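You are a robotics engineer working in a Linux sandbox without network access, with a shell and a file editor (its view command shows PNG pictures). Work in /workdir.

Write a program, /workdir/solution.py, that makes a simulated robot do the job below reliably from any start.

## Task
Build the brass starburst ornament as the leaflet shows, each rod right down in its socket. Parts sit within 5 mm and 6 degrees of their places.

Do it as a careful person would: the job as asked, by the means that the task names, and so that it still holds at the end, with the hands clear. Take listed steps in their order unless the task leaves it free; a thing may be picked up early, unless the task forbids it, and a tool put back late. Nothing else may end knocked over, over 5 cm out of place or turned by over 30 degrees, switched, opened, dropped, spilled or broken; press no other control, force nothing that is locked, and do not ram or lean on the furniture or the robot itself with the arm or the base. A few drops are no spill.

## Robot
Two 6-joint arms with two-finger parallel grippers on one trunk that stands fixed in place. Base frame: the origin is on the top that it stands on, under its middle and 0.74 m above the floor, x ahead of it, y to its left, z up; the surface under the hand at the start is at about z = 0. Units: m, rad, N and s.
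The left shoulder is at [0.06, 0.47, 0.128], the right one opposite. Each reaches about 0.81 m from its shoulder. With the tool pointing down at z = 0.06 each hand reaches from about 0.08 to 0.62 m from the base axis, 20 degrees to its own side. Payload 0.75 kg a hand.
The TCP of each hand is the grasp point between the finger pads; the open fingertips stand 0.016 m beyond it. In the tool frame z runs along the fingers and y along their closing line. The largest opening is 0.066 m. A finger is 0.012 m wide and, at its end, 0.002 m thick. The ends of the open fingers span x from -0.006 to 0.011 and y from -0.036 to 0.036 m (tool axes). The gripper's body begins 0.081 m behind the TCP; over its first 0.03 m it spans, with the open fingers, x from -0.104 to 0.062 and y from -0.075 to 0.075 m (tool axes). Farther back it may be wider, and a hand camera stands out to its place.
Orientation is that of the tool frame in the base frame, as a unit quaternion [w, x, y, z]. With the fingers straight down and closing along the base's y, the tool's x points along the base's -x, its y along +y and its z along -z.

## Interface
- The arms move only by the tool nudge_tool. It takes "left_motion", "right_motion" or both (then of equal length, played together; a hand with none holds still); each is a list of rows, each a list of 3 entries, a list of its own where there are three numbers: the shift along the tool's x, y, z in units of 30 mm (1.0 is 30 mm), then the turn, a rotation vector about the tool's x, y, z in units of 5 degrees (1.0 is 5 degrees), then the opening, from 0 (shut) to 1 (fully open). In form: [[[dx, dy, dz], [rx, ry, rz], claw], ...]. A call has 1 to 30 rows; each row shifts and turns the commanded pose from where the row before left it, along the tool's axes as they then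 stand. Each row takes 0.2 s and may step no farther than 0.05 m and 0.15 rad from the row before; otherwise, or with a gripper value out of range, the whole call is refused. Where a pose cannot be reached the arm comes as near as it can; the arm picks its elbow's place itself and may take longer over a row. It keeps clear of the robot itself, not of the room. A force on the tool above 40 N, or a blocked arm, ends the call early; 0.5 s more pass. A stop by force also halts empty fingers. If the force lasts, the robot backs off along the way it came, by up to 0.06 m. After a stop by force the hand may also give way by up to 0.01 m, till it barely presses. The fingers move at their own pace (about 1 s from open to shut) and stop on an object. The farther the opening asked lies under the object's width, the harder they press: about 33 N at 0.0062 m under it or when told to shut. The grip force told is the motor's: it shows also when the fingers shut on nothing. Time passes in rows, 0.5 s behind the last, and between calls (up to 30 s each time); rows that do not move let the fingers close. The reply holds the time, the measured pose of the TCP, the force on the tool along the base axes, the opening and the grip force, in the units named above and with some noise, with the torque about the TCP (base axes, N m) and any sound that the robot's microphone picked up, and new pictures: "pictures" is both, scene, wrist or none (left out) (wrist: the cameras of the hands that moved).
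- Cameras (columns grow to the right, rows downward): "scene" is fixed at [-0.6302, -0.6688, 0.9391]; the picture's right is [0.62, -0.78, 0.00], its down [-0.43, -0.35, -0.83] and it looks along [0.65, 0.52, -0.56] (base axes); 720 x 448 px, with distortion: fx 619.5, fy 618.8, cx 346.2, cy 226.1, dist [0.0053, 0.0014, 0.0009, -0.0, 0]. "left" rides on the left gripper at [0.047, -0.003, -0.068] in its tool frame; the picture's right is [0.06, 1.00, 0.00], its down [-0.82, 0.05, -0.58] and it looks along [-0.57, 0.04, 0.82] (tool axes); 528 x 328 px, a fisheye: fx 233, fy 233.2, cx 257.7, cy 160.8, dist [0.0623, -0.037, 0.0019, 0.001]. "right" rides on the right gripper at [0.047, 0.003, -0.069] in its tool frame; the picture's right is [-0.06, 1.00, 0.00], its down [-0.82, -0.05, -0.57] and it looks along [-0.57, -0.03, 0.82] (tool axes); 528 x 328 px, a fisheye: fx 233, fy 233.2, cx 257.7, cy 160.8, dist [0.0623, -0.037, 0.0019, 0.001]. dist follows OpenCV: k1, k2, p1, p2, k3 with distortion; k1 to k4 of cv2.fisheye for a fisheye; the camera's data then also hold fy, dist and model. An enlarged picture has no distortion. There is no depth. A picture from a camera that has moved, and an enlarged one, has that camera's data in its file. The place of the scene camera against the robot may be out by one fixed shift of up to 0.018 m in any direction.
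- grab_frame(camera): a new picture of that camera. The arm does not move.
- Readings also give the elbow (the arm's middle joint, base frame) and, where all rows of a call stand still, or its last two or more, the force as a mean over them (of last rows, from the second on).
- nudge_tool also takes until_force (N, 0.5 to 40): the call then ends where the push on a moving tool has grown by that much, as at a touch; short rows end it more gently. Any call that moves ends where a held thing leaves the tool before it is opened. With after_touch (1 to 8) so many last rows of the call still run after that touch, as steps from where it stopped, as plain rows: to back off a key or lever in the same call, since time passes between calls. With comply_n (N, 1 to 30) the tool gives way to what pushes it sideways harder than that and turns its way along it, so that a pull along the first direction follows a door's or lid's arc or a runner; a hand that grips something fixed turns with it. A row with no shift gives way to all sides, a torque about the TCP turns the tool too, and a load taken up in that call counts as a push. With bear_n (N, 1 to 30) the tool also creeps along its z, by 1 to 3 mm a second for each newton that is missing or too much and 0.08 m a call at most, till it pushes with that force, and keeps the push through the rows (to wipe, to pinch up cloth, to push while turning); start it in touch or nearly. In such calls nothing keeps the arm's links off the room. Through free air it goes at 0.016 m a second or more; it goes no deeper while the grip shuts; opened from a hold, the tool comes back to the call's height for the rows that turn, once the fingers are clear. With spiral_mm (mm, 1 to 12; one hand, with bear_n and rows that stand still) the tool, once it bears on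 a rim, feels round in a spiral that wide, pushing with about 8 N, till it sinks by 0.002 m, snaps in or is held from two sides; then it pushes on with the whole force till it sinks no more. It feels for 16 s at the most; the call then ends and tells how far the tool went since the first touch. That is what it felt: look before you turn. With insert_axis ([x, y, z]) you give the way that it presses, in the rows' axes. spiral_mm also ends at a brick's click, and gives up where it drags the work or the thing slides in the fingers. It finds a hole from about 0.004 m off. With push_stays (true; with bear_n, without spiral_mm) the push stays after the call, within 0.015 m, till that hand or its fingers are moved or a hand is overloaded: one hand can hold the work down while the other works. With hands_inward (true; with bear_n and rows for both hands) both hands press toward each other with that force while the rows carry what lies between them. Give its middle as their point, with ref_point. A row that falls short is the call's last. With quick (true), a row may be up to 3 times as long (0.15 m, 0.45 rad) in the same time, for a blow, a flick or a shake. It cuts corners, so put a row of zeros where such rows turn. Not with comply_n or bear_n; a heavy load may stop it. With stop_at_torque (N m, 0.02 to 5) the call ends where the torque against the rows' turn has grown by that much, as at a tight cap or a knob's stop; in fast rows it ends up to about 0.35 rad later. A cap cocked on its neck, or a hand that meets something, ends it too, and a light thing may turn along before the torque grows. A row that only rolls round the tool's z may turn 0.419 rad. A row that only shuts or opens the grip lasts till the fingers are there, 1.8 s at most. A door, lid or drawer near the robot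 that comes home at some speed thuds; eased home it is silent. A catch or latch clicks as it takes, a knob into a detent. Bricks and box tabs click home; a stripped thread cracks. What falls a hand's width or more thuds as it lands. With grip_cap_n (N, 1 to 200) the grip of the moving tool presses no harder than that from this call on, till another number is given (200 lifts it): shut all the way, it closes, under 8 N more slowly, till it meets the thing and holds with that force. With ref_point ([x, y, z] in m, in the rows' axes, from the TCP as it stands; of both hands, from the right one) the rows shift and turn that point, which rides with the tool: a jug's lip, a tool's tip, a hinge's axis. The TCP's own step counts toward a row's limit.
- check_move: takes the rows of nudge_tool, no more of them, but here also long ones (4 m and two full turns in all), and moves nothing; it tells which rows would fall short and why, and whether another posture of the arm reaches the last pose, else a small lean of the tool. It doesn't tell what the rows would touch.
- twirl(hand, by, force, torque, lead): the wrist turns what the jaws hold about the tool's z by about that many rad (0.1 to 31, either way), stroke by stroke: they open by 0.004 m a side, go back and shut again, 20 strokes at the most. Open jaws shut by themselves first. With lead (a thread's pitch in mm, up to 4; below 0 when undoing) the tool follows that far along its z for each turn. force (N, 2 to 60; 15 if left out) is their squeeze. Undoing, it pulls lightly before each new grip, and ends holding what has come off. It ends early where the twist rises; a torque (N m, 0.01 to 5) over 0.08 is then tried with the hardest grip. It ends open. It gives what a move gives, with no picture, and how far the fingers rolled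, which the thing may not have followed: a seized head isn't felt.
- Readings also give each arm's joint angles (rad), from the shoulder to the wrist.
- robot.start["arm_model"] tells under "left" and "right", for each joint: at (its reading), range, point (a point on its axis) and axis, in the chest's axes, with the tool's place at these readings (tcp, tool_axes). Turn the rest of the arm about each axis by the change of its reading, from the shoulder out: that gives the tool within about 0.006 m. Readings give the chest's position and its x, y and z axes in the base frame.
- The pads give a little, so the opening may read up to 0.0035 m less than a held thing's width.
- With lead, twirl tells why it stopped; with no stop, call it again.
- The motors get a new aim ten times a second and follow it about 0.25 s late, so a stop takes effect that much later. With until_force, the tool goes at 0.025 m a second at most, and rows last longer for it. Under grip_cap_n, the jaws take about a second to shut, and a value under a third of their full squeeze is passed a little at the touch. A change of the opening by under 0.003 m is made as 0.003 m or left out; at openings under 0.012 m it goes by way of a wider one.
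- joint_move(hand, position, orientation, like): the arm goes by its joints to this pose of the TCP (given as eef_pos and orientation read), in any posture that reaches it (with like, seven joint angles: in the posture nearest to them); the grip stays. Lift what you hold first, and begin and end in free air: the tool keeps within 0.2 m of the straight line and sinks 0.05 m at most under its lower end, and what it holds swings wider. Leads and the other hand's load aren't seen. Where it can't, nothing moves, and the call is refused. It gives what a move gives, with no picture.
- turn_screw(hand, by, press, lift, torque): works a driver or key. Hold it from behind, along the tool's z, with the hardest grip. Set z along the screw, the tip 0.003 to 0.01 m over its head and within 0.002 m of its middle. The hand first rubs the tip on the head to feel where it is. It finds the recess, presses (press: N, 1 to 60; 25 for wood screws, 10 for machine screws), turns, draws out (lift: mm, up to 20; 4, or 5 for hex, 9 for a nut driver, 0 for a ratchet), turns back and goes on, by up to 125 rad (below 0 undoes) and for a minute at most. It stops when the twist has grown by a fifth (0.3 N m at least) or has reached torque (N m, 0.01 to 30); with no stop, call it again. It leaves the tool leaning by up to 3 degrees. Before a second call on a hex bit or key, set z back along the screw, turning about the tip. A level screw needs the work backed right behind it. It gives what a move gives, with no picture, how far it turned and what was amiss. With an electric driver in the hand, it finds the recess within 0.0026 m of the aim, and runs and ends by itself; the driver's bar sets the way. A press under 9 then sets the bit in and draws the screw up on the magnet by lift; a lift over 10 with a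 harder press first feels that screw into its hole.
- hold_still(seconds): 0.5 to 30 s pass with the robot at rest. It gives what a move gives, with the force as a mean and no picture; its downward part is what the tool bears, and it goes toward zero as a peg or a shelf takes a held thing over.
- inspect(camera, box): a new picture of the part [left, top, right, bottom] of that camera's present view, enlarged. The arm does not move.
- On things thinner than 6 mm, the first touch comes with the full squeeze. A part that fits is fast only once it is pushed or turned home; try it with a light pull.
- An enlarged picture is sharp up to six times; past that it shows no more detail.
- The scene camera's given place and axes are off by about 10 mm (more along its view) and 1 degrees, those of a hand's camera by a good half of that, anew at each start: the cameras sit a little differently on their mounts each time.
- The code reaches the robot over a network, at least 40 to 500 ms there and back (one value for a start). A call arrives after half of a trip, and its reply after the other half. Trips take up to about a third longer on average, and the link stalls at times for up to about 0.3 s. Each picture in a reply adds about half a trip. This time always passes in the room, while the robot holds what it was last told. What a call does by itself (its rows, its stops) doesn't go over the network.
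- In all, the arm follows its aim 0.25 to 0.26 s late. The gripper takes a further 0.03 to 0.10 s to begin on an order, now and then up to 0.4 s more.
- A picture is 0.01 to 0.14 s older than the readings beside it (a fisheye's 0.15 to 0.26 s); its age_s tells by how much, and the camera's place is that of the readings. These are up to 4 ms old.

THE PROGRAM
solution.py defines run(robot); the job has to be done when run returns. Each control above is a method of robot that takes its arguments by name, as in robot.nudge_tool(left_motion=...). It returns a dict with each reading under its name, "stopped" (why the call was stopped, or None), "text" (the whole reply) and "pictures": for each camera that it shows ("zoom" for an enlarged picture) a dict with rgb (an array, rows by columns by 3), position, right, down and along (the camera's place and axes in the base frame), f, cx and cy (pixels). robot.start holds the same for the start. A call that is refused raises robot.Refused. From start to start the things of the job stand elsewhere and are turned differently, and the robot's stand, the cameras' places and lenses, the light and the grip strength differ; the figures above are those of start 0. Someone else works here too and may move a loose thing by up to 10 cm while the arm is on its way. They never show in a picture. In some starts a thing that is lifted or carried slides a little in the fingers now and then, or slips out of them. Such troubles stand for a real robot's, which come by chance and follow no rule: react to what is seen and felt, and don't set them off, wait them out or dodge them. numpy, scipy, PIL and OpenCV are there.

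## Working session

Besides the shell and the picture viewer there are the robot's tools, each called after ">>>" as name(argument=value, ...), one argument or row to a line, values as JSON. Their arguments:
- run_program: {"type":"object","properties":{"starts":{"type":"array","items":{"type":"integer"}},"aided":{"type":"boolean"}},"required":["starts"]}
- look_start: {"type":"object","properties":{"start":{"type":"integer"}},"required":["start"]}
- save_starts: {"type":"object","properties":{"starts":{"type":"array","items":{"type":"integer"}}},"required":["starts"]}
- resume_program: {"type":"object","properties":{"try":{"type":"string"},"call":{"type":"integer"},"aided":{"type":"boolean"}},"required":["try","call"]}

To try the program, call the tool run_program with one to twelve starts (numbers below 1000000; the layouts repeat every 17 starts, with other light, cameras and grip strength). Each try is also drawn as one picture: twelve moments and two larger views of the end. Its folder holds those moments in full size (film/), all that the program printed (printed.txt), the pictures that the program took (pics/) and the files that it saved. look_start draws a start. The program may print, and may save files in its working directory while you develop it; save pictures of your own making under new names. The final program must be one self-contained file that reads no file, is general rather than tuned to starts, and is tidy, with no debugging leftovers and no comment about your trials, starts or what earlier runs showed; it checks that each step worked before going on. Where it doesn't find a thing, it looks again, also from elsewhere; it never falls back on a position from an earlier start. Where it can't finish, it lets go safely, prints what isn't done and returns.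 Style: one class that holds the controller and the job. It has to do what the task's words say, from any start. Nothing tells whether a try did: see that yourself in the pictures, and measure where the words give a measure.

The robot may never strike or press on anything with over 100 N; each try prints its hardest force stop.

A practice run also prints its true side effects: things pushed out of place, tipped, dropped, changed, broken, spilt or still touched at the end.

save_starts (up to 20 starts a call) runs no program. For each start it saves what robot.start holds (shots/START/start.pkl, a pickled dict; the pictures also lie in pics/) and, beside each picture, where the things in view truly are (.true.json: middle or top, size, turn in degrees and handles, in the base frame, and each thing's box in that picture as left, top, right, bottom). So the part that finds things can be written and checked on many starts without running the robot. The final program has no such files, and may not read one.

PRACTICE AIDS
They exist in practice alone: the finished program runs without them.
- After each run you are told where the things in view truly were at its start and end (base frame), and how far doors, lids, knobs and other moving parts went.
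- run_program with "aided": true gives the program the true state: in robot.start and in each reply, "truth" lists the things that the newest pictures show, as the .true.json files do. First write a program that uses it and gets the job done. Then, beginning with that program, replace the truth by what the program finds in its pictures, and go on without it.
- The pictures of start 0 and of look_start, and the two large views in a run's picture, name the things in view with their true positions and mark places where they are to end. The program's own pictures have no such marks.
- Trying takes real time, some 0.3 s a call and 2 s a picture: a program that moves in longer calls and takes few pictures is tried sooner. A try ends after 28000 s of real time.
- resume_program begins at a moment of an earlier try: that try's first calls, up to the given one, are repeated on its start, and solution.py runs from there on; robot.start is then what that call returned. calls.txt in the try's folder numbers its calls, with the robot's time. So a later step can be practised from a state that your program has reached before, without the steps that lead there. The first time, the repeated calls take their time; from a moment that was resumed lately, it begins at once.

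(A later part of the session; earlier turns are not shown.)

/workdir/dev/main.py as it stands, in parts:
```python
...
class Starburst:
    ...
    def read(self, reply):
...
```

>>> run_program(
  starts=[209,305,306,307,308,309,310,311],
)

```text
start 209: the program ran to its end; ended at 1903 s after 1516 calls; force stops 0; side effects: none; picture: runs/034_start209/film.png
truly, at the start (base frame, m): starburst stand middle [0.267, -0.055, 0.076], turned 58.0 degrees; long gold-tipped rod middle [0.369, 0.312, 0.083], turned -95.0 degrees; black-tipped rod middle [0.315, 0.373, 0.071], turned -95.0 degrees; black-tipped rod middle [0.304, 0.262, 0.071], turned -95.0 degrees; black-tipped rod middle [0.359, 0.2, 0.071], turned -95.0 degrees; black-tipped rod middle [0.286, -0.364, 0.071], turned -90.0 degrees; black-tipped rod middle [0.346, -0.308, 0.071], turned -90.0 degrees; black-tipped rod middle [0.347, -0.42, 0.071], turned -90.0 degrees; short white-tipped rod middle [0.309, 0.318, 0.058], turned -95.0 degrees; short white-tipped rod middle [0.374, 0.368, 0.058], turned -95.0 degrees; short white-tipped rod middle [0.364, 0.256, 0.058], turned -95.0 degrees; short white-tipped rod middle [0.286, -0.308, 0.058], turned -90.0 degrees; short white-tipped rod middle [0.287, -0.476, 0.058], turned -90.0 degrees; short white-tipped rod middle [0.346, -0.364, 0.058], turned -90.0 degrees; oak rod block middle [0.337, 0.287, 0.02], turned -95.0 degrees; oak rod block middle [0.316, -0.392, 0.02], turned -90.0 degrees
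truly, at the end (base frame, m): starburst stand middle [0.267, -0.055, 0.076], turned 58.0 degrees; long gold-tipped rod middle [0.268, -0.054, 0.204], turned 93.0 degrees; black-tipped rod middle [0.249, -0.02, 0.182], turned -120.0 degrees; black-tipped rod middle [0.288, -0.021, 0.182], turned -133.0 degrees; black-tipped rod middle [0.227, -0.055, 0.182], turned -97.0 degrees; black-tipped rod middle [0.286, -0.091, 0.182], turned 93.0 degrees; black-tipped rod middle [0.246, -0.089, 0.182], turned -54.0 degrees; black-tipped rod middle [0.307, -0.057, 0.182], turned -85.0 degrees; short white-tipped rod middle [0.216, -0.024, 0.149], turned -175.0 degrees; short white-tipped rod middle [0.32, -0.027, 0.149], turned -78.0 degrees; short white-tipped rod middle [0.27, 0.004, 0.149], turned -78.0 degrees; short white-tipped rod middle [0.215, -0.083, 0.149], turned -9.0 degrees; short white-tipped rod middle [0.266, -0.115, 0.149], turned -5.0 degrees; short white-tipped rod middle [0.318, -0.086, 0.149], turned -144.0 degrees; oak rod block middle [0.337, 0.287, 0.02], turned -95.0 degrees; oak rod block middle [0.316, -0.392, 0.02], turned -90.0 degrees
Setback: the rod slipped out of the fingers
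Setback: a fallen rod had to be moved into the open first
Setback: the rod slipped out of the fingers
Setback: a fallen rod had to be moved into the open first
Setback: the rod slipped out of the fingers
Setback: the rod slipped out of the fingers
Setback: a fallen rod had to be moved into the open first
Done: all 13 rods are set.
real 1653 cpu 258 rss 449

start 305: the program ran to its end; ended at 3826 s after 2831 calls; force stops 0; side effects: sb white on the floor; picture: runs/034_start305/film.png
truly, at the start (base frame, m): starburst stand middle [0.295, 0.102, 0.076], turned 170.0 degrees; long gold-tipped rod middle [0.331, 0.364, 0.083], turned -82.0 degrees; black-tipped rod middle [0.264, 0.411, 0.071], turned -82.0 degrees; black-tipped rod middle [0.279, 0.3, 0.071], turned -82.0 degrees; black-tipped rod middle [0.346, 0.253, 0.071], turned -82.0 degrees; black-tipped rod middle [0.237, -0.286, 0.071], turned -93.0 degrees; black-tipped rod middle [0.3, -0.233, 0.071], turned -93.0 degrees; black-tipped rod middle [0.294, -0.345, 0.071], turned -93.0 degrees; short white-tipped rod middle [0.272, 0.356, 0.058], turned -82.0 degrees; short white-tipped rod middle [0.324, 0.419, 0.058], turned -82.0 degrees; short white-tipped rod middle [0.339, 0.308, 0.058], turned -82.0 degrees; short white-tipped rod middle [0.24, -0.23, 0.058], turned -93.0 degrees; short white-tipped rod middle [0.231, -0.398, 0.058], turned -93.0 degrees; short white-tipped rod middle [0.297, -0.289, 0.058], turned -93.0 degrees; oak rod block middle [0.305, 0.332, 0.02], turned -82.0 degrees; starburst leaflet middle [0.543, 0.406, 0.133], turned -89.0 degrees
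truly, at the end (base frame, m): starburst stand middle [0.295, 0.102, 0.076], turned 170.0 degrees; long gold-tipped rod middle [0.295, 0.105, 0.204], turned -107.0 degrees; black-tipped rod middle [0.281, 0.14, 0.182], turned -145.0 degrees; black-tipped rod middle [0.256, 0.109, 0.182], turned 124.0 degrees; black-tipped rod middle [0.321, 0.133, 0.182], turned -17.0 degrees; black-tipped rod middle [0.308, 0.064, 0.182], turned -68.0 degrees; black-tipped rod middle [0.269, 0.072, 0.182], turned -43.0 degrees; black-tipped rod middle [0.335, 0.096, 0.182], turned -110.0 degrees; short white-tipped rod middle [0.351, 0.123, 0.149], turned 8.0 degrees; short white-tipped rod middle [0.25, 0.141, 0.149], turned 56.0 degrees; short white-tipped rod middle [0.239, 0.082, 0.149], turned -146.0 degrees; short white-tipped rod middle [0.285, 0.044, 0.149], turned 148.0 degrees; short white-tipped rod middle [0.34, 0.064, 0.149], turned -150.0 degrees; oak rod block middle [0.265, -0.315, 0.02], turned -93.0 degrees; oak rod block middle [0.305, 0.332, 0.02], turned -82.0 degrees; starburst leaflet middle [0.543, 0.406, 0.133], turned -89.0 degrees
Setback: the rod slipped out of the fingers
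Setback: the rod slipped out of the fingers
Setback: the rod slipped out of the fingers
Setback: a white-tipped rod is nowhere to be seen
Setback: the rod slipped out of the fingers
Setback: a fallen rod had to be moved into the open first
Setback: a white-tipped rod is nowhere to be seen
Setback: a white-tipped rod is nowhere to be seen
Not done: 1 white-tipped rod(s) not set.
real 2948 cpu 535 rss 592

start 306: the program ran to its end; ended at 1786 s after 1570 calls; force stops 0; side effects: none; picture: runs/034_start306/film.png
truly, at the start (base frame, m): starburst stand middle [0.221, 0.103, 0.076], turned -165.0 degrees; long gold-tipped rod middle [0.328, 0.365, 0.083], turned -107.0 degrees; black-tipped rod middle [0.287, 0.436, 0.071], turned -107.0 degrees; black-tipped rod middle [0.254, 0.329, 0.071], turned -107.0 degrees; black-tipped rod middle [0.295, 0.258, 0.071], turned -107.0 degrees; black-tipped rod middle [0.28, -0.298, 0.071], turned -90.0 degrees; black-tipped rod middle [0.34, -0.241, 0.071], turned -90.0 degrees; black-tipped rod middle [0.34, -0.353, 0.071], turned -90.0 degrees; short white-tipped rod middle [0.27, 0.383, 0.058], turned -107.0 degrees; short white-tipped rod middle [0.344, 0.419, 0.058], turned -107.0 degrees; short white-tipped rod middle [0.311, 0.312, 0.058], turned -107.0 degrees; short white-tipped rod middle [0.28, -0.242, 0.058], turned -90.0 degrees; short white-tipped rod middle [0.281, -0.41, 0.058], turned -90.0 degrees; short white-tipped rod middle [0.34, -0.297, 0.058], turned -90.0 degrees; oak rod block middle [0.291, 0.347, 0.02], turned -107.0 degrees; oak rod block middle [0.31, -0.325, 0.02], turned -90.0 degrees
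truly, at the end (base frame, m): starburst stand middle [0.221, 0.103, 0.076], turned -165.0 degrees; long gold-tipped rod middle [0.222, 0.104, 0.204], turned -117.0 degrees; black-tipped rod middle [0.232, 0.142, 0.182], turned 164.0 degrees; black-tipped rod middle [0.193, 0.132, 0.182], turned 90.0 degrees; black-tipped rod middle [0.26, 0.113, 0.182], turned -64.0 degrees; black-tipped rod middle [0.211, 0.065, 0.182], turned -57.0 degrees; black-tipped rod middle [0.183, 0.093, 0.182], turned -88.0 degrees; black-tipped rod middle [0.25, 0.075, 0.182], turned -57.0 degrees; short white-tipped rod middle [0.264, 0.145, 0.149], turned -83.0 degrees; short white-tipped rod middle [0.164, 0.119, 0.149], turned 114.0 degrees; short white-tipped rod middle [0.206, 0.161, 0.149], turned -122.0 degrees; short white-tipped rod middle [0.279, 0.087, 0.149], turned 41.0 degrees; short white-tipped rod middle [0.179, 0.061, 0.149], turned -7.0 degrees; short white-tipped rod middle [0.237, 0.046, 0.149], turned -101.0 degrees; oak rod block middle [0.291, 0.347, 0.02], turned -107.0 degrees; oak rod block middle [0.31, -0.325, 0.02], turned -90.0 degrees
Setback: the rod slipped out of the fingers
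Setback: a fallen rod had to be moved into the open first
Setback: the rod slipped out of the fingers
Setback: the rod slipped out of the fingers
Setback: the rod slipped out of the fingers
Done: all 13 rods are set.
real 1552 cpu 274 rss 466

start 307: the program ran to its end; ended at 1512 s after 1460 calls; force stops 0; side effects: none; picture: runs/034_start307/film.png
truly, at the start (base frame, m): starburst stand middle [0.227, 0.057, 0.076], turned -147.0 degrees; long gold-tipped rod middle [0.394, 0.351, 0.083], turned -99.0 degrees; black-tipped rod middle [0.343, 0.415, 0.071], turned -99.0 degrees; black-tipped rod middle [0.326, 0.305, 0.071], turned -99.0 degrees; black-tipped rod middle [0.377, 0.24, 0.071], turned -99.0 degrees; black-tipped rod middle [0.314, -0.282, 0.071], turned -105.0 degrees; black-tipped rod middle [0.387, -0.244, 0.071], turned -105.0 degrees; black-tipped rod middle [0.357, -0.352, 0.071], turned -105.0 degrees; short white-tipped rod middle [0.335, 0.36, 0.058], turned -99.0 degrees; short white-tipped rod middle [0.403, 0.406, 0.058], turned -99.0 degrees; short white-tipped rod middle [0.385, 0.295, 0.058], turned -99.0 degrees; short white-tipped rod middle [0.329, -0.228, 0.058], turned -105.0 degrees; short white-tipped rod middle [0.285, -0.39, 0.058], turned -105.0 degrees; short white-tipped rod middle [0.372, -0.298, 0.058], turned -105.0 degrees; oak rod block middle [0.36, 0.328, 0.02], turned -99.0 degrees; oak rod block middle [0.336, -0.317, 0.02], turned -105.0 degrees
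truly, at the end (base frame, m): starburst stand middle [0.227, 0.057, 0.076], turned -147.0 degrees; long gold-tipped rod middle [0.229, 0.056, 0.204], turned -141.0 degrees; black-tipped rod middle [0.261, 0.079, 0.182], turned -153.0 degrees; black-tipped rod middle [0.192, 0.075, 0.182], turned 122.0 degrees; black-tipped rod middle [0.225, 0.097, 0.182], turned 1.0 degrees; black-tipped rod middle [0.193, 0.036, 0.182], turned -75.0 degrees; black-tipped rod middle [0.229, 0.017, 0.182], turned -76.0 degrees; black-tipped rod middle [0.263, 0.038, 0.182], turned -111.0 degrees; short white-tipped rod middle [0.195, 0.107, 0.149], turned -144.0 degrees; short white-tipped rod middle [0.255, 0.11, 0.149], turned -89.0 degrees; short white-tipped rod middle [0.287, 0.06, 0.149], turned -104.0 degrees; short white-tipped rod middle [0.26, 0.007, 0.149], turned -101.0 degrees; short white-tipped rod middle [0.168, 0.054, 0.149], turned 30.0 degrees; short white-tipped rod middle [0.2, 0.004, 0.149], turned -23.0 degrees; oak rod block middle [0.336, -0.317, 0.02], turned -105.0 degrees; oak rod block middle [0.36, 0.328, 0.02], turned -99.0 degrees
Setback: the rod slipped out of the fingers
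Setback: the rod slipped out of the fingers
Setback: the rod slipped out of the fingers
Setback: a fallen rod had to be moved into the open first
Setback: the rod slipped out of the fingers
Setback: stopped in row 10 (left hand): the held thing left the tool; the commanded pose is now the measured one
Done: all 13 rods are set.
real 1443 cpu 225 rss 404

start 308: the program ran to its end; ended at 1764 s after 1366 calls; force stops 0; side effects: none; picture: runs/034_start308/film.png
truly, at the start (base frame, m): starburst stand middle [0.173, 0.061, 0.076], turned -97.0 degrees; long gold-tipped rod middle [0.267, 0.359, 0.083], turned -85.0 degrees; black-tipped rod middle [0.202, 0.409, 0.071], turned -85.0 degrees; black-tipped rod middle [0.213, 0.298, 0.071], turned -85.0 degrees; black-tipped rod middle [0.278, 0.248, 0.071], turned -85.0 degrees; black-tipped rod middle [0.23, -0.314, 0.071], turned -102.0 degrees; black-tipped rod middle [0.3, -0.272, 0.071], turned -102.0 degrees; black-tipped rod middle [0.277, -0.382, 0.071], turned -102.0 degrees; short white-tipped rod middle [0.207, 0.354, 0.058], turned -85.0 degrees; short white-tipped rod middle [0.262, 0.415, 0.058], turned -85.0 degrees; short white-tipped rod middle [0.273, 0.304, 0.058], turned -85.0 degrees; short white-tipped rod middle [0.241, -0.26, 0.058], turned -102.0 degrees; short white-tipped rod middle [0.206, -0.424, 0.058], turned -102.0 degrees; short white-tipped rod middle [0.288, -0.327, 0.058], turned -102.0 degrees; starburst leaflet middle [0.476, 0.362, 0.133], turned -101.0 degrees; oak rod block middle [0.253, -0.348, 0.02], turned -102.0 degrees
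truly, at the end (base frame, m): starburst stand middle [0.173, 0.061, 0.076], turned -97.0 degrees; long gold-tipped rod middle [0.172, 0.058, 0.204], turned 1.0 degrees; black-tipped rod middle [0.14, 0.085, 0.182], turned 16.0 degrees; black-tipped rod middle [0.209, 0.078, 0.182], turned 105.0 degrees; black-tipped rod middle [0.177, 0.101, 0.182], turned -81.0 degrees; black-tipped rod middle [0.205, 0.038, 0.182], turned -45.0 degrees; black-tipped rod middle [0.169, 0.021, 0.182], turned -74.0 degrees; black-tipped rod middle [0.136, 0.046, 0.182], turned -112.0 degrees; short white-tipped rod middle [0.149, 0.116, 0.149], turned -160.0 degrees; short white-tipped rod middle [0.114, 0.068, 0.149], turned 46.0 degrees; short white-tipped rod middle [0.209, 0.109, 0.149], turned -51.0 degrees; short white-tipped rod middle [0.197, 0.007, 0.149], turned 109.0 degrees; short white-tipped rod middle [0.232, 0.055, 0.149], turned -155.0 degrees; short white-tipped rod middle [0.138, 0.013, 0.149], turned -24.0 degrees; oak rod block middle [0.24, 0.329, 0.02], turned -85.0 degrees; oak rod block middle [0.253, -0.348, 0.02], turned -102.0 degrees
Setback: the rod slipped out of the fingers
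Setback: stopped in row 7 (left hand): the held thing left the tool; the commanded pose is now the measured one
Setback: a fallen rod had to be moved into the open first
Setback: the rod slipped out of the fingers
Setback: the rod slipped out of the fingers
Setback: the rod slipped out of the fingers
Done: all 13 rods are set.
real 1508 cpu 222 rss 435

start 309: the program ran to its end; ended at 2285 s after 1902 calls; force stops 2, the hardest at 40 N; side effects: none; picture: runs/034_start309/film.png
truly, at the start (base frame, m): starburst stand middle [0.266, -0.022, 0.076], turned -132.0 degrees; long gold-tipped rod middle [0.32, 0.359, 0.083], turned -81.0 degrees; black-tipped rod middle [0.252, 0.404, 0.071], turned -81.0 degrees; black-tipped rod middle [0.27, 0.294, 0.071], turned -81.0 degrees; black-tipped rod middle [0.338, 0.248, 0.071], turned -81.0 degrees; black-tipped rod middle [0.274, -0.291, 0.071], turned -84.0 degrees; black-tipped rod middle [0.327, -0.229, 0.071], turned -84.0 degrees; black-tipped rod middle [0.34, -0.34, 0.071], turned -84.0 degrees; short white-tipped rod middle [0.261, 0.349, 0.058], turned -81.0 degrees; short white-tipped rod middle [0.311, 0.414, 0.058], turned -81.0 degrees; short white-tipped rod middle [0.329, 0.303, 0.058], turned -81.0 degrees; short white-tipped rod middle [0.268, -0.235, 0.058], turned -84.0 degrees; short white-tipped rod middle [0.286, -0.402, 0.058], turned -84.0 degrees; short white-tipped rod middle [0.334, -0.284, 0.058], turned -84.0 degrees; oak rod block middle [0.307, -0.316, 0.02], turned -84.0 degrees; oak rod block middle [0.295, 0.326, 0.02], turned -81.0 degrees
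truly, at the end (base frame, m): starburst stand middle [0.266, -0.022, 0.076], turned -132.0 degrees; long gold-tipped rod middle [0.269, -0.022, 0.204], turned 86.0 degrees; black-tipped rod middle [0.293, 0.008, 0.182], turned -101.0 degrees; black-tipped rod middle [0.255, 0.016, 0.182], turned -98.0 degrees; black-tipped rod middle [0.227, -0.014, 0.182], turned -140.0 degrees; black-tipped rod middle [0.278, -0.06, 0.182], turned 51.0 degrees; black-tipped rod middle [0.239, -0.052, 0.182], turned -66.0 degrees; black-tipped rod middle [0.306, -0.031, 0.182], turned -94.0 degrees; short white-tipped rod middle [0.21, -0.041, 0.149], turned 104.0 degrees; short white-tipped rod middle [0.279, 0.036, 0.149], turned -64.0 degrees; short white-tipped rod middle [0.223, 0.018, 0.149], turned -109.0 degrees; short white-tipped rod middle [0.323, -0.003, 0.149], turned -126.0 degrees; short white-tipped rod middle [0.254, -0.08, 0.149], turned -84.0 degrees; short white-tipped rod middle [0.311, -0.062, 0.149], turned -88.0 degrees; oak rod block middle [0.307, 0.301, 0.02], turned -83.0 degrees; oak rod block middle [0.309, -0.315, 0.02], turned -85.0 degrees
Setback: the rod slipped out of the fingers
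Setback: a fallen rod had to be moved into the open first
Setback: the rod slipped out of the fingers
Setback: stopped in row 1 (right hand): the force on the tool passed its limit at 40 N (the readings are from after the stop); the commanded pose is now the measured one
Setback: stopped in row 1 (right hand): the force on the tool passed its limit at 40 N (the readings are from after the stop); the commanded pose is now the measured one
Setback: a fallen rod had to be moved into the open first
Setback: the rod slipped out of the fingers
Setback: the rod is not where it was
Setback: the rod slipped out of the fingers
Done: all 13 rods are set.
real 1931 cpu 351 rss 565

start 310: the program ran to its end; ended at 2041 s after 1731 calls; force stops 0; side effects: none; picture: runs/034_start310/film.png
truly, at the start (base frame, m): starburst stand middle [0.28, 0.086, 0.076], turned 131.0 degrees; long gold-tipped rod middle [0.334, 0.368, 0.083], turned -81.0 degrees; black-tipped rod middle [0.266, 0.414, 0.071], turned -81.0 degrees; black-tipped rod middle [0.283, 0.303, 0.071], turned -81.0 degrees; black-tipped rod middle [0.351, 0.257, 0.071], turned -81.0 degrees; black-tipped rod middle [0.286, -0.304, 0.071], turned -103.0 degrees; black-tipped rod middle [0.357, -0.263, 0.071], turned -103.0 degrees; black-tipped rod middle [0.332, -0.372, 0.071], turned -103.0 degrees; short white-tipped rod middle [0.275, 0.359, 0.058], turned -81.0 degrees; short white-tipped rod middle [0.325, 0.423, 0.058], turned -81.0 degrees; short white-tipped rod middle [0.343, 0.313, 0.058], turned -81.0 degrees; short white-tipped rod middle [0.298, -0.25, 0.058], turned -103.0 degrees; short white-tipped rod middle [0.261, -0.413, 0.058], turned -103.0 degrees; short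 white-tipped rod middle [0.344, -0.317, 0.058], turned -103.0 degrees; oak rod block middle [0.309, 0.336, 0.02], turned -81.0 degrees; oak rod block middle [0.309, -0.338, 0.02], turned -103.0 degrees
truly, at the end (base frame, m): starburst stand middle [0.28, 0.086, 0.076], turned 131.0 degrees; long gold-tipped rod middle [0.281, 0.084, 0.204], turned -119.0 degrees; black-tipped rod middle [0.32, 0.093, 0.182], turned 138.0 degrees; black-tipped rod middle [0.293, 0.124, 0.182], turned -121.0 degrees; black-tipped rod middle [0.254, 0.116, 0.182], turned -74.0 degrees; black-tipped rod middle [0.241, 0.077, 0.182], turned -85.0 degrees; black-tipped rod middle [0.268, 0.048, 0.182], turned 121.0 degrees; black-tipped rod middle [0.307, 0.056, 0.182], turned -90.0 degrees; short white-tipped rod middle [0.268, 0.144, 0.149], turned -44.0 degrees; short white-tipped rod middle [0.224, 0.105, 0.149], turned 174.0 degrees; short white-tipped rod middle [0.325, 0.125, 0.149], turned -61.0 degrees; short white-tipped rod middle [0.337, 0.067, 0.149], turned 61.0 degrees; short white-tipped rod middle [0.236, 0.046, 0.149], turned -54.0 degrees; short white-tipped rod middle [0.292, 0.027, 0.149], turned 114.0 degrees; oak rod block middle [0.309, 0.336, 0.02], turned -81.0 degrees; oak rod block middle [0.309, -0.338, 0.02], turned -103.0 degrees
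Setback: the rod slipped out of the fingers
Setback: a fallen rod had to be moved into the open first
Setback: stopped in row 10 (left hand): the held thing left the tool; the commanded pose is now the measured one
Setback: the rod slipped out of the fingers
Setback: a fallen rod had to be moved into the open first
Setback: the rod slipped out of the fingers
Setback: stopped in row 4 (right hand): the held thing left the tool; the commanded pose is now the measured one
Setback: the rod slipped out of the fingers
Setback: stopped in row 18 (left hand): the held thing left the tool; the commanded pose is now the measured one
Done: all 13 rods are set.
real 1752 cpu 313 rss 549

start 311: the program ran to its end; ended at 1594 s after 1261 calls; force stops 0; side effects: none; picture: runs/034_start311/film.png
truly, at the start (base frame, m): starburst stand middle [0.267, -0.055, 0.076], turned 58.0 degrees; long gold-tipped rod middle [0.369, 0.312, 0.083], turned -95.0 degrees; black-tipped rod middle [0.315, 0.374, 0.071], turned -95.0 degrees; black-tipped rod middle [0.304, 0.262, 0.071], turned -95.0 degrees; black-tipped rod middle [0.358, 0.201, 0.071], turned -95.0 degrees; black-tipped rod middle [0.286, -0.364, 0.071], turned -90.0 degrees; black-tipped rod middle [0.346, -0.308, 0.071], turned -90.0 degrees; black-tipped rod middle [0.347, -0.42, 0.071], turned -90.0 degrees; short white-tipped rod middle [0.309, 0.318, 0.058], turned -95.0 degrees; short white-tipped rod middle [0.374, 0.368, 0.058], turned -95.0 degrees; short white-tipped rod middle [0.364, 0.256, 0.058], turned -95.0 degrees; short white-tipped rod middle [0.286, -0.308, 0.058], turned -90.0 degrees; short white-tipped rod middle [0.287, -0.476, 0.058], turned -90.0 degrees; short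 white-tipped rod middle [0.346, -0.364, 0.058], turned -90.0 degrees; oak rod block middle [0.336, 0.287, 0.02], turned -95.0 degrees; oak rod block middle [0.317, -0.392, 0.02], turned -90.0 degrees
truly, at the end (base frame, m): starburst stand middle [0.267, -0.055, 0.076], turned 58.0 degrees; long gold-tipped rod middle [0.268, -0.056, 0.204], turned -143.0 degrees; black-tipped rod middle [0.248, -0.02, 0.182], turned -103.0 degrees; black-tipped rod middle [0.288, -0.021, 0.182], turned 44.0 degrees; black-tipped rod middle [0.227, -0.054, 0.182], turned -95.0 degrees; black-tipped rod middle [0.246, -0.089, 0.182], turned -56.0 degrees; black-tipped rod middle [0.286, -0.091, 0.182], turned -146.0 degrees; black-tipped rod middle [0.307, -0.056, 0.182], turned -125.0 degrees; short white-tipped rod middle [0.269, 0.004, 0.149], turned 142.0 degrees; short white-tipped rod middle [0.32, -0.027, 0.149], turned -76.0 degrees; short white-tipped rod middle [0.217, -0.024, 0.149], turned -156.0 degrees; short white-tipped rod middle [0.265, -0.115, 0.149], turned -130.0 degrees; short white-tipped rod middle [0.318, -0.086, 0.149], turned -124.0 degrees; short white-tipped rod middle [0.215, -0.083, 0.149], turned 57.0 degrees; oak rod block middle [0.336, 0.287, 0.02], turned -95.0 degrees; oak rod block middle [0.317, -0.392, 0.02], turned -90.0 degrees
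Setback: the rod slipped out of the fingers
Setback: the rod slipped out of the fingers
Setback: the rod slipped out of the fingers
Setback: the rod slipped out of the fingers
Done: all 13 rods are set.
real 1340 cpu 152 rss 375
```

```bash
cd /workdir/dev; for f in /workdir/runs/03[14]*/notes.txt; do grep -H -B7 "STOPPED" $f | grep -v "anchor\|aside\|centred" | sed 's/.workdir.runs.//; s/.notes.txt//' | cut -c1-190; done | sed -n 1,90p; cat > an.py <<'E'
import glob,re,sys,numpy as np
num=lambda s:[float(x) for x in re.findall(r'-?\d+\.?\d*(?:e-?\d+)?',s)]
A=[];T=[]
for d in sorted(glob.glob('/workdir/runs/'+sys.argv[1]+'*')):
    L=open(d+'/notes.txt').read().split('\n')
    a=[num(l) for l in L if ' anchor ' in l][2:]; A+=a
    T+=[num(l) for l in L if ' travel ' in l]
    print(d[-3:],len(a),'refused',sum('REFUSED' in l for l in L),'big',[(int(x[0]),int(max(map(abs,x[2:])))) for x in a if max(map(abs,x[2:]))>7])
A=np.array(A);T=np.array(T)
print('time',np.percentile(A[:,1],[50,99,100]),'jump',np.percentile(abs(A[:,2:]).max(1),[50,90,99,100]))
print('travel short',np.percentile(T[:,2],[50,90,99,100]),'attempts',np.percentile(T[:,1],[50,75,90,99]))
E
python3 an.py 034
```

```text
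031_start302-473 #80 pick 0.86 [-1.09 -0.41  1.49] [-0.06 -0.06 -0.22]
031_start302-476  left [ 0.58 -1.02  0.16] [ 0.3 -0.5  0.4]
031_start302-478  width 0.0045 [0.7 0.3 2.6]
031_start302:480  STOPPED stopped in row 9 (left hand): the held thing left the tool; the commanded pose is now the measured one
031_start304-441  left [-1.38 -0.78 -0.01] [-2.1 -0.1  3.9]
031_start304-444  width 0.0133 [-2.1  1.2  5.3]
031_start304-447 #49 held 0.45 0 [ 4.37  0.11 10.49] [-55.91   0.19] tipmove [0.38 0.42] 0.0133 [(0.1, -59.1), (-0.47, -67.7)]
031_start304-447  INSERT left 1 0.23 0.0516 0.0421
031_start304-447  gate 0.44 0.0291 0.0625 [214.09  97.86] 0.12
031_start304:452  STOPPED stopped in row 7 (left hand): the held thing left the tool; the commanded pose is now the measured one
--
031_start304-539 #65 pick 0.81 [-1.73 -0.46  0.81] [-0.01  0.01 -0.25]
031_start304-549  left [ 1.19 -0.21 -0.44] [ 0.4 -1.1  0.4]
031_start304-552  width 0.0133 [-0.8  1.1  2.1]
031_start304:555  STOPPED stopped in row 9 (left hand): the held thing left the tool; the commanded pose is now the measured one
034_start307-1327 #205 pick 0.95 [0.4  0.12 0.26] [ 0.    0.03 -0.49]
034_start307-1332  left [-0.11 -0.57  1.31] [-1.1  0.  10.3]
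034_start307-1333  width 0.0044 [-1.7 -0.5  8.5]
034_start307-1336  SOUND ['heard: thud']
034_start307:1336  STOPPED stopped in row 10 (left hand): the held thing left the tool; the commanded pose is now the measured one
034_start308-436  travel left 0 0.0 [65.16  8.5 ]
034_start308-439 #46 stand left 0.8 [-1.06  0.28  1.75] [ 0.22  0.42 -0.29]
034_start308-439 #47 confirm 0.36 [ 4.39 11.24] [ 0.02  0.18 -0.  ]
034_start308-439  INSERT left 3 0.15 0.0632 0.0478
034_start308-439  gate 0.42 0.0934 0.0377 [147.03 105.96] 0.15
034_start308-439  travel left 0 0.0 [ 7.23 37.72]
034_start308-443  SOUND ['heard: thud']
034_start308:443  STOPPED stopped in row 7 (left hand): the held thing left the tool; the commanded pose is now the measured one
034_start309-1056 #161 pick 0.72 [ 2.04 -0.36 -2.41] [-0.06  0.08  0.14]
034_start309-1058 #162 pick 0.79 [0.69 0.14 0.05] [-0.03  0.03  0.34]
034_start309-1065  left [ 0.57 -0.58  2.49] [-5.9 -4.3 28.1]
034_start309:1066  STOPPED stopped in row 1 (right hand): the force on the tool passed its limit at 40 N (the readings are from after the stop); the commanded pose is now the measured one
--
034_start309-1310 #210 pick 0.73 [ 0.63 -0.68 -3.  ] [-0.18  0.22  3.05]
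034_start309-1314 #211 pick 0.81 [ 1.45  0.98 -3.1 ] [-0.04  0.15  1.55]
034_start309-1320  left [0.61 0.02 3.65] [-2.5  0.1 25.2]
034_start309:1321  STOPPED stopped in row 1 (right hand): the force on the tool passed its limit at 40 N (the readings are from after the stop); the commanded pose is now the measured one
034_start310-510 #65 pick 0.98 [-1.04  0.19  0.07] [-0.   -0.04 -0.11]
034_start310-512  left [-0.47  0.35  0.21] [-0.3 -0.8  1.4]
034_start310-514  width 0.0134 [-0.9  0.8  3.9]
034_start310:517  STOPPED stopped in row 10 (left hand): the held thing left the tool; the commanded pose is now the measured one
--
034_start310-1518  left [ 0.55 -0.22 -0.87] [-1.3 -1.9  1. ]
034_start310-1520  width 0.0134 [-2.1 -3.3  0.7]
034_start310-1522 #258 held 0.57 0 [ 6.17 -0.02  9.35] [-62.26  -0.03] tipmove [-0.1  -0.62] 0.0134 [(-0.17, -74.9), (-1.0, -62.1)]
034_start310-1522  INSERT right 11 0.26 0.0296 0.0334
034_start310-1522  gate 0.49 0.0345 0.042 [257.68 103.24] 0.0908
034_start310-1522  travel right 0 0.0 [46.11 42.01]
034_start310:1525  STOPPED stopped in row 4 (right hand): the held thing left the tool; the commanded pose is now the measured one
--
034_start310-1824  left [ 0.34 -0.65 -0.82] [ 2.  -0.7  4.7]
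034_start310-1826  width 0.0134 [ 1.3 -2.2  5.4]
034_start310-1828 #315 held -1 0 [ 5.89 -1.57  9.3 ] [-56.17  -0.41] tipmove [-0.  0.] 0.0134 []
034_start310-1828  INSERT left 9 0.53 0.043 0.022
034_start310-1828  gate 0.79 0.0493 0.0507 [287.    97.48] 0.1
034_start310-1828  travel left 0 0.0 [47.81 50.68]
034_start310:1834  STOPPED stopped in row 18 (left hand): the held thing left the tool; the commanded pose is now the measured one
209 110 refused 0 big [(33, 9), (53, 8), (157, 8), (276, 8), (465, 9), (658, 9), (781, 9), (788, 11), (937, 11), (1071, 9), (1213, 13), (1218, 10), (1632, 9), (1837, 9)]
305 414 refused 0 big [(141, 9), (642, 14), (3013, 12), (3734, 8)]
306 103 refused 0 big [(217, 11), (257, 12), (411, 9), (441, 11), (494, 10), (681, 9), (791, 9), (799, 9), (1494, 14)]
307 84 refused 0 big [(359, 12), (788, 9), (899, 12), (933, 8), (1342, 13), (1366, 11), (1496, 9)]
308 86 refused 0 big [(102, 8), (449, 8)]
309 188 refused 0 big [(1486, 10), (1590, 8), (1951, 9), (2041, 8)]
310 155 refused 0 big [(674, 10), (1466, 8)]
311 65 refused 0 big [(122, 8), (666, 9), (840, 8), (1072, 16), (1238, 8)]
time [0.8 1.1 1.1] jump [ 2.  5. 11. 16.]
travel short [ 0.      0.      1.6598 17.64  ] attempts [  0.     0.     0.   223.96]
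```

```bash
cd /workdir/dev; grep -H " travel " /workdir/runs/034*/notes.txt | awk '$5>4' | sed 's/.workdir.runs.//; s/.notes.txt//' | cut -c1-120; grep -E "DROP|TROUBLE|LAY|PICK|spot left|JUMP" /workdir/runs/034_start309/notes.txt | cut -c1-200
```

```text
034_start209:436  travel left 599 11.28 [10.49 53.83]
034_start306:965  travel left 599 6.84 [60.4  12.08]
034_start306:1278  travel left 599 17.64 [41.1  37.96]
034_start307:788  travel right 599 6.43 [39.02  8.5 ]
034_start307:1078  travel right 570 5.69 [166.47  17.7 ]
116 #8 spot left g0.95@0.324,0.362 b0.92@0.344,0.251 b0.71@0.275,0.295 b0.84@0.255,0.407 w1.00@0.315,0.416 w0.75@0.335,0.306 w0.98@0.265,0.351
127 #9 spot left g0.94@0.325,0.362 b0.98@0.256,0.406 b0.80@0.275,0.296 b0.96@0.344,0.251 w0.97@0.266,0.351 w1.00@0.315,0.417 w0.99@0.335,0.306
136 #10 spot left g0.97@0.325,0.362 b0.98@0.275,0.296 b0.89@0.256,0.407 b0.87@0.345,0.252 w1.00@0.315,0.416 w0.99@0.266,0.350 w1.00@0.335,0.306
229  PICK left gold left [0.32 0.36 0.16] -56.0 0.0146 0.75 0.0431 0.02 330 0
291  PICK left black left [0.26 0.41 0.13] 6.0 0.0146 0.31 0.0648 0.0237 330 0
324  DROP 1 [0.33 0.25 0.28]
327  TROUBLE the rod slipped out of the fingers
465  PICK left black table [0.43 0.28 0.  ] -104.0 0.0058 13.24 0.0337 0.0023 15 0.0024
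485  LAY left [-104.49 -104.49] [0.15 0.19 0.01] [ 0.87 -0.5  -0.04] [0.09 0.09 0.09] 0.0339 0.16
506  TROUBLE a fallen rod had to be moved into the open first
552  PICK left black table [0.14 0.18 0.01] -56.0 0.0146 0.8 0.04 0.03 0 0.0002
613  PICK left black left [0.28 0.3  0.13] 0.0 0.0146 0.0749 0.0759 0.0316 255 0
658  PICK left black left [0.34 0.25 0.13] 0.0 0.0146 0.12 0.0744 0.0421 300 0
700  PICK right black right [ 0.34 -0.34  0.13] 20.0 0.0146 0.18 0.0772 0.04 135 0
756  PICK right black right [ 0.32 -0.23  0.13] 0.0 0.0146 0.0867 0.078 0.0297 165 0
797  PICK right black right [ 0.27 -0.29  0.13] 0.0 0.0146 0.13 0.0806 0.033 150 0
818  DROP 6 [ 0.28 -0.17  0.29]
821  TROUBLE the rod slipped out of the fingers
1048  PICK right black table [ 0.24 -0.32  0.01] 90.0 0.0058 0.97 0.0323 0.0149 180 0.0001
1069  TROUBLE stopped in row 1 (right hand): the force on the tool passed its limit at 40 N (the readings are from after the stop); the commanded pose is now the measured one
1303  PICK right black table [ 0.24 -0.32  0.01] 78.0 0.0058 4.94 0.0462 0.0066 180 0.0005
1324  TROUBLE stopped in row 1 (right hand): the force on the tool passed its limit at 40 N (the readings are from after the stop); the commanded pose is now the measured one
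1546  PICK right black table [ 0.24 -0.32  0.01] -76.0 0.0058 5.39 0.0173 0.0084 15 0.0019
1566  LAY right [-76.2 -76.2] [ 0.47 -0.29  0.01] [-0.5   0.87 -0.04] [0.08 0.08 0.07] 0.0339 0.14
1586  TROUBLE a fallen rod had to be moved into the open first
1642  PICK right black table [ 0.49 -0.28  0.01] -56.0 0.0146 0.66 0.052 0.03 0 0.0002
1691  PICK right white right [ 0.28 -0.41  0.11] 6.0 0.0146 0.19 0.06 0.0429 330 0
1735  PICK right white right [ 0.27 -0.24  0.11] 0.0 0.0146 0.2 0.0848 0.0416 195 0
1759  DROP 8 [ 0.27 -0.24  0.16]
1762  TROUBLE the rod slipped out of the fingers
1814  PICK right white table [ 0.19 -0.25  0.  ] -76.0 0.0146 1.42 0.0356 0.0179 0 0.0003
1887  PICK right white right [ 0.33 -0.29  0.11] 0.0 0.0146 0.21 0.0856 0.043 225 0
1935  PICK left white left [0.27 0.35 0.11] 12.0 0.0146 0.33 0.0673 0.0336 0 0
1953  TROUBLE the rod is not where it was
1992 #330 spot left w1.00@0.330,0.385 w0.93@0.276,0.322 w0.80@0.342,0.273
2001 #331 spot left w0.92@0.276,0.322 w0.93@0.330,0.384 w0.95@0.343,0.273
2008 #332 spot left w1.00@0.341,0.272 w1.00@0.330,0.385 w1.00@0.275,0.321
2008  PICK left white left [0.28 0.32 0.11] 12.0 0.0146 0.29 0.0768 0.0341 150 0
2056  PICK left white left [0.34 0.27 0.11] 0.0 0.0146 0.22 0.0828 0.043 195 0
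2082  DROP 11 [0.34 0.26 0.17]
2085  TROUBLE the rod slipped out of the fingers
2155  PICK left white table [0.22 0.22 0.01] -76.0 0.0146 0.61 0.0643 0.0229 0 0.0
2213  PICK left white left [0.33 0.38 0.11] 0.0 0.0146 0.2 0.0832 0.043 225 0
```

```bash
cd /workdir/dev; grep -n "presses(hand)" main.py; wc -l main.py; cat final.py
```

```text
863:            if there or i == tries or self.presses(hand):
1483:                if aside > 0.005 or self.presses(hand):
1488:            if flat and not self.presses(hand):
1774 main.py
import re, ast, sys
src = open('main.py').read().rstrip() + '\n\n\ndef run(robot):\n    Starburst(robot).build()\n'
text = '\n'.join(l.rstrip() for l in src.split('\n') if not re.search(r'self\.note\(|def note\(|self\.last = ', l))
text = re.sub(r'\n\n\n+(    )', r'\n\n\1', text)
open(sys.argv[1], 'w').write(text)
tree = ast.parse(text)
loads = {n.id for n in ast.walk(tree) if isinstance(n, ast.Name) and isinstance(n.ctx, ast.Load)} | {n.attr for n in ast.walk(tree) if isinstance(n, ast.Attribute) and isinstance(n.ctx, ast.Load)}
for n in ast.walk(tree):
    if isinstance(n, ast.FunctionDef):
        if n.name not in loads and n.name not in ('run', '__init__'): print('unused function', n.name)
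        used = {m.id for m in ast.walk(n) if isinstance(m, ast.Name) and isinstance(m.ctx, ast.Load)}
        for v in ({m.id for m in ast.walk(n) if isinstance(m, ast.Name) and isinstance(m.ctx, ast.Store)} | {a.arg for a in n.args.args}) - used - {'_'}: print('unused', v, 'in', n.name)
    if isinstance(n, ast.Attribute) and isinstance(n.ctx, ast.Store) and n.attr not in loads: print('unused attr', n.attr)
for n in tree.body:
    if isinstance(n, ast.Assign):
        for m in ast.walk(n):
            if isinstance(m, ast.Name) and isinstance(m.ctx, ast.Store) and m.id not in loads: print('unused const', m.id)
print(len(text.split('\n')), 'lines; over 120:', [i + 1 for i, l in enumerate(text.split('\n')) if len(l) > 120])
```

```bash
cd /workdir/dev; sed -n 1430,1540p main.py; sed -n 835,900p main.py
```

```text
        self.last = spare.min(0)[best], gap[best], q[1][best]
        return cost[best], hover[best]

    def way(self, rod, socket, filled):
        """The best way to bring a rod to a socket: its cost, the hand, the grip and the pose over the socket."""
        flat, ways = is_flat(rod), []
        for hand in hands_for(rod):
            for slant in LYING_SLANTS if flat else SLANTS[rod.kind]:
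                grip = grip_of(slant, TIP_GRIP_POINT if flat else GRIP_POINT)
                cost, hover = self.approach(hand, socket, grip, filled, rod)
                cost += self.grasp(hand, rod, grip)[0] + min((slant / 18) ** 2, 2.5 + abs(slant) / 30)
                ways.append((cost, hand, grip, hover))
        return min(ways, key=lambda way: way[0])

    def choose(self, kind):
        """Pairs a ring's rods with its empty sockets. Gives the pair to do next: stray rods and hard sockets first."""
        sockets = self.empty(kind)
        rods = sorted((rod for rod in self.stock if rod.kind == kind), key=lambda rod: -rod.share)[:len(sockets)]
        ways = [[self.way(rod, i, self.filled | set(sockets) - {i}) for i in sockets] for rod in rods]
        costs = np.array([[way[0] for way in row] for row in ways])
        i, j = max(zip(*linear_sum_assignment(costs)),
                   key=lambda p: (rods[p[0]].rest not in SIDE, ways[p[0]][p[1]][1] == self.working, costs[p]))
        return rods[i], sockets[j]

    # Taking a rod

    def pick(self, hand, rod, grip, like=None):
        """Takes a rod and lifts it. Twice on the way down it looks and centres the fingers before going deeper."""
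        flat, stray, opening = is_flat(rod), rod.rest == "table", opening_for(rod, grip)
        cost, grasp = self.grasp(hand, rod, grip, like)
        self.note("PICK", hand, rod.kind, rod.rest, rod.pose[:3, 3], np.degrees(slant_of(grip)), girth(grip), cost, *self.last)
        self.take_turn(hand)
        if cost < HOPELESS:
            self.claw[hand] = opening
            self.travel(hand, grasp @ pose(p=-0.045 * UP))
        self.stock = [other for other in self.stock if other is not rod]
        self.fallen, self.reviewed = apply(rod.pose, UP * 0.05) if stray else None, False
        if cost >= HOPELESS:
            raise RuntimeError("there is no room to take the rod")
        seen, grip = rod.pose, inv(grasp) @ rod.pose
        try:
            for stop, back, margin, reach, least in ((0.045, 0.012, 42, 170, 0.5),
                                                     (0.012, 0.004 * flat, 28, 20, 0.3 if stray else 0.5)):
                view = self.zoom(hand, apply(seen, np.outer([0, rod.shown], UP)), margin)
                outline, camera = self.rod_edges(hand, rod.shown), self.camera(hand)
                score, T = self.fit_rod(view, outline, inv(camera) @ seen, doubt(1.2, 0.004), reach)
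                self.note("pick", score, ((camera @ T)[:3, 3] - seen[:3, 3]) * 1000, np.degrees((camera @ T)[:3, 2] - seen[:3, 2]), view=view, items=[(T, outline(T))])
                seen = camera @ T
                if score < least or abs(seen[2, 3] - rod.pose[2, 3]) > (0.02 if stray else 0.012):
                    raise RuntimeError("the rod is not where it was")
                grasp = pose(frame(seen[:3, 2], rod.pose[:3, 0]), seen[:3, 3]) @ inv(grip)
                self.note("aside", hand, (apply(inv(self.tool(hand)), grasp[:3, 3])) * 1000, self.trim[hand] * 1000, self.force[hand])
                aside = self.settle(hand, grasp @ pose(p=-stop * UP), GRIP_POINT, 0.002, tries=4)
                if aside > 0.005 or self.presses(hand):
                    raise RuntimeError("the fingers would not come to rest over the rod")
                self.note("centred", hand, (apply(inv(self.tool(hand)), grasp[:3, 3])) * 1000, self.trim[hand] * 1000, self.force[hand])
                self.glide(hand, grasp @ pose(p=-back * UP))
            self.settle(hand, grasp @ pose(p=-back * UP), GRIP_POINT, 0.0007, tries=4 if flat else 8)
            if flat and not self.presses(hand):
                self.glide(hand, grasp @ pose(p=0.0007 * UP), 0.002)
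            self.note("left", (apply(inv(self.tool(hand)), grasp[:3, 3])) * 1000, self.force[hand])
            self.set_claw(hand, 0.0)
            self.note("width", self.width[hand], self.force[hand])
            if not -0.004 < self.width[hand] - girth(grip) < 0.0025:
                if stray:
                    self.barred[hand].append(self.q[hand])
                raise RuntimeError("the fingers missed the rod")
        except RuntimeError:
            self.claw[hand] = opening
            self.glide(hand, grasp @ pose(p=-0.045 * UP), 0.004)
            raise
        self.held[hand], self.fallen = (swung(inv(self.tool(hand)) @ seen, 0), rod.kind), None
        self.glide(hand, shifted(self.tool(hand), lift_of(rod, seen)), 0.005)

    def move_to_open(self, rod):
        """Takes a rod that lies awkwardly by whatever part the fingers can get at, and lays it where there is room."""
        grips = [grip_of(slant, TIP_GRIP_POINT, station) for slant in ODD_SLANTS
                 for station in (HEAD_LENGTH / 2, *np.arange(0.034, rod.shown - 0.012, 0.012)[:20 * (abs(slant) > 60)])]
        holds = [(hand, grip) for hand in hands_for(rod) for grip in grips
                 if gaps(BODY[:, :3], BODY[:, 3], rod_capsules(grip, rod.kind)).min() > 0.008]
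        hand, grip = min(holds, key=lambda hold: self.grasp(hold[0], rod, hold[1])[0])
        self.pick(hand, rod, grip)
        self.lay_down(hand)

    def see_held(self, hand, swing):
        """Measures how the rod lies in the fingers, having swung by up to so many degrees. Tells if that worked."""
        (before, kind), mount = self.held[hand], self.mount[hand]
        length, limits = LENGTH[kind], swung(before, np.radians([-swing - 7, 0, swing + 7]))
        view = self.zoom(hand, apply(self.tool(hand), [apply(T, UP * s) for T in limits for s in (0, length)]), 22)
        whole, fits = self.rod_edges(hand, length), [(-1, before)]

        def upper(T, share=0.6):
            E = whole(T)
            return E[E[:, 2] <= max(share * length, HEAD_LENGTH)]

        for start in swung(before, np.radians(np.arange(-swing, swing + 1, 10))):
            _, rough = self.fit_rod(view, upper, inv(mount) @ start, doubt(2, 0.002), 60 if swing else 0)
            for clearness, grip in likely_tips(view, mount, mount @ rough, kind):
                T, _ = fit(view, whole, inv(mount) @ grip, inv(mount) @ grip, doubt(1, 0.0015), (3, 2, 1.5, 1.5, 1.5))
                # The farther the tip is from where it was, the plainer the picture has to show it.
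                moved = np.linalg.norm(apply(inv(before) @ mount @ T, UP * length)[:2])
                needed = np.interp(moved, (0.0015, 0.003, 0.008, 0.02), (0.7, 0.9, 0.9, 1.1))
                shown = support(view, T, upper(T, 0), 25) + 0.4 * min(clearness / 3, 1)
                fits.append((shown - needed, swung(mount @ T, 0)))
        score, grip = max(fits, key=lambda f: f[0])
        self.note("held", score, swing, apply(grip, UP * 0.011) * 1000, np.degrees([slant_of(grip), grip[1, 2]]), "tipmove", apply(inv(before) @ grip, UP * length)[:2] * 1000, self.width[hand], [(round(float(f[0]), 2), round(float(np.degrees(slant_of(f[1]))), 1)) for f in sorted(fits, key=lambda f: -f[0])[1:3]], view=view, items=[(inv(mount) @ grip, whole(inv(mount) @ grip))])
        if score > 0:
            self.held[hand] = grip, kind
        return score > 0

    def confirm_held(self, hand):
        lever = np.linalg.norm((wrist + 0.08 * T[..., :3, 2] - shoulder(hand))[..., :2], axis=-1)
        return np.array([0, 0.0, -0.009, 0, -0.0015, 0]) + np.multiply.outer(lever, [0, -0.04, 0, 0, 0, 0])

    def follow(self, hand, path, rest=0):
        """Runs through joint readings, leading each joint by its sag and its friction."""
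        path = np.atleast_2d(path)
        steps = np.diff(np.vstack([self.q[hand], path]), axis=0)
        lead, aims = np.zeros(6), []
        for q, step in zip(path, steps):
            lead = np.clip(lead + step / 0.002, -1, 1)
            aims.append(q + self.sag(hand, q) + self.trim[hand] + lead * FRICTION_BAND)
        self.play(hand, forward(hand, np.array(aims + aims[-1:] * rest)))

    def glide(self, hand, T, step=0.01):
        """Moves the tool in a straight line."""
        self.follow(hand, self.joints(hand, between(self.tool(hand), T, step))[0])

    def settle(self, hand, T, point, within, axis=UP, tries=8):
        """Corrects until a point of the tool is this near its place across the axis, or till the hand meets something.

        Gives how far aside the point is left.
        """
        for i in range(tries + 1):
            now = self.tool(hand)
            off = apply(T, point) - apply(now, point)
            along = off @ T[:3, :3] @ axis
            across = np.sqrt(max(off @ off - along ** 2, 0))
            there = across < within and abs(along) < 3 * within and np.linalg.norm(turn_of(inv(now) @ T)) < 0.012
            if there or i == tries or self.presses(hand):
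                return across
            goal = self.joints(hand, T)[0]
            self.follow(hand, goal)
            self.trim[hand] = np.clip(self.trim[hand] + 0.5 * (goal - self.q[hand]), -MOST_TRIM, MOST_TRIM)

    def set_claw(self, hand, width):
        self.claw[hand] = width
        self.play(hand, [self.command[hand]] * 3)

    # Keeping clear

    def obstacles(self, hand, ignore=None, arms=True):
        parts = [TRUNK]
        if arms:
            elbow, wrist, T = chain(OTHER[hand], self.q[OTHER[hand]])
            parts += [capsule(elbow, wrist, 0.05), capsule(wrist, apply(T, -0.06 * UP), 0.06)]
            parts += [capsule(apply(T, p), apply(T, -0.11 * UP), 0.045)
                      for p in ([0, 0.06, -0.08], [0, -0.06, -0.08], [-0.08, 0, -0.12], [0, 0, -0.02])]
        if self.stand_known:
            S = self.stand()
            parts += [capsule(S[:3, 3], apply(S, a * (MOUTH - TUBE_R)), TUBE_R + 0.001) for a in AXES]
            parts += [capsule(S[:3, 3], S[:3, 3] - 0.05 * UP, BALL_R)]
            parts += [capsule(apply(S, 0.036 * u - 0.08 * UP), apply(S, -0.036 * u - 0.08 * UP), 0.03)
                      for u in ring(UP, 12)[:6]]
            parts += [rod_capsules(S @ seated(i), KINDS[i]) for i in self.filled]
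        parts += [rod_capsules(rod.pose, rod.kind) for rod in self.stock if rod is not ignore]
        return np.vstack(parts)

    def clearance(self, hand, q, spheres, obstacles, low=False):
        """Smallest gap to the surroundings for each posture; when low, the fingers may come down to the table."""
        offsets, shift, _ = self.errors(hand)
        elbow, wrist, _ = chain(hand, q + offsets)
        T = self.tool(hand, q)
        t = np.linspace(0, 0.85, 6)[:, None]
        centres = np.concatenate([spheres[:, :3] @ np.swapaxes(T[..., :3, :3], -1, -2) + T[..., None, :3, 3],
                                  elbow[..., None, :] * (1 - t) + wrist[..., None, :] * t + shift], -2)
        radii = np.r_[spheres[:, 3], [0.04] * 6]
```

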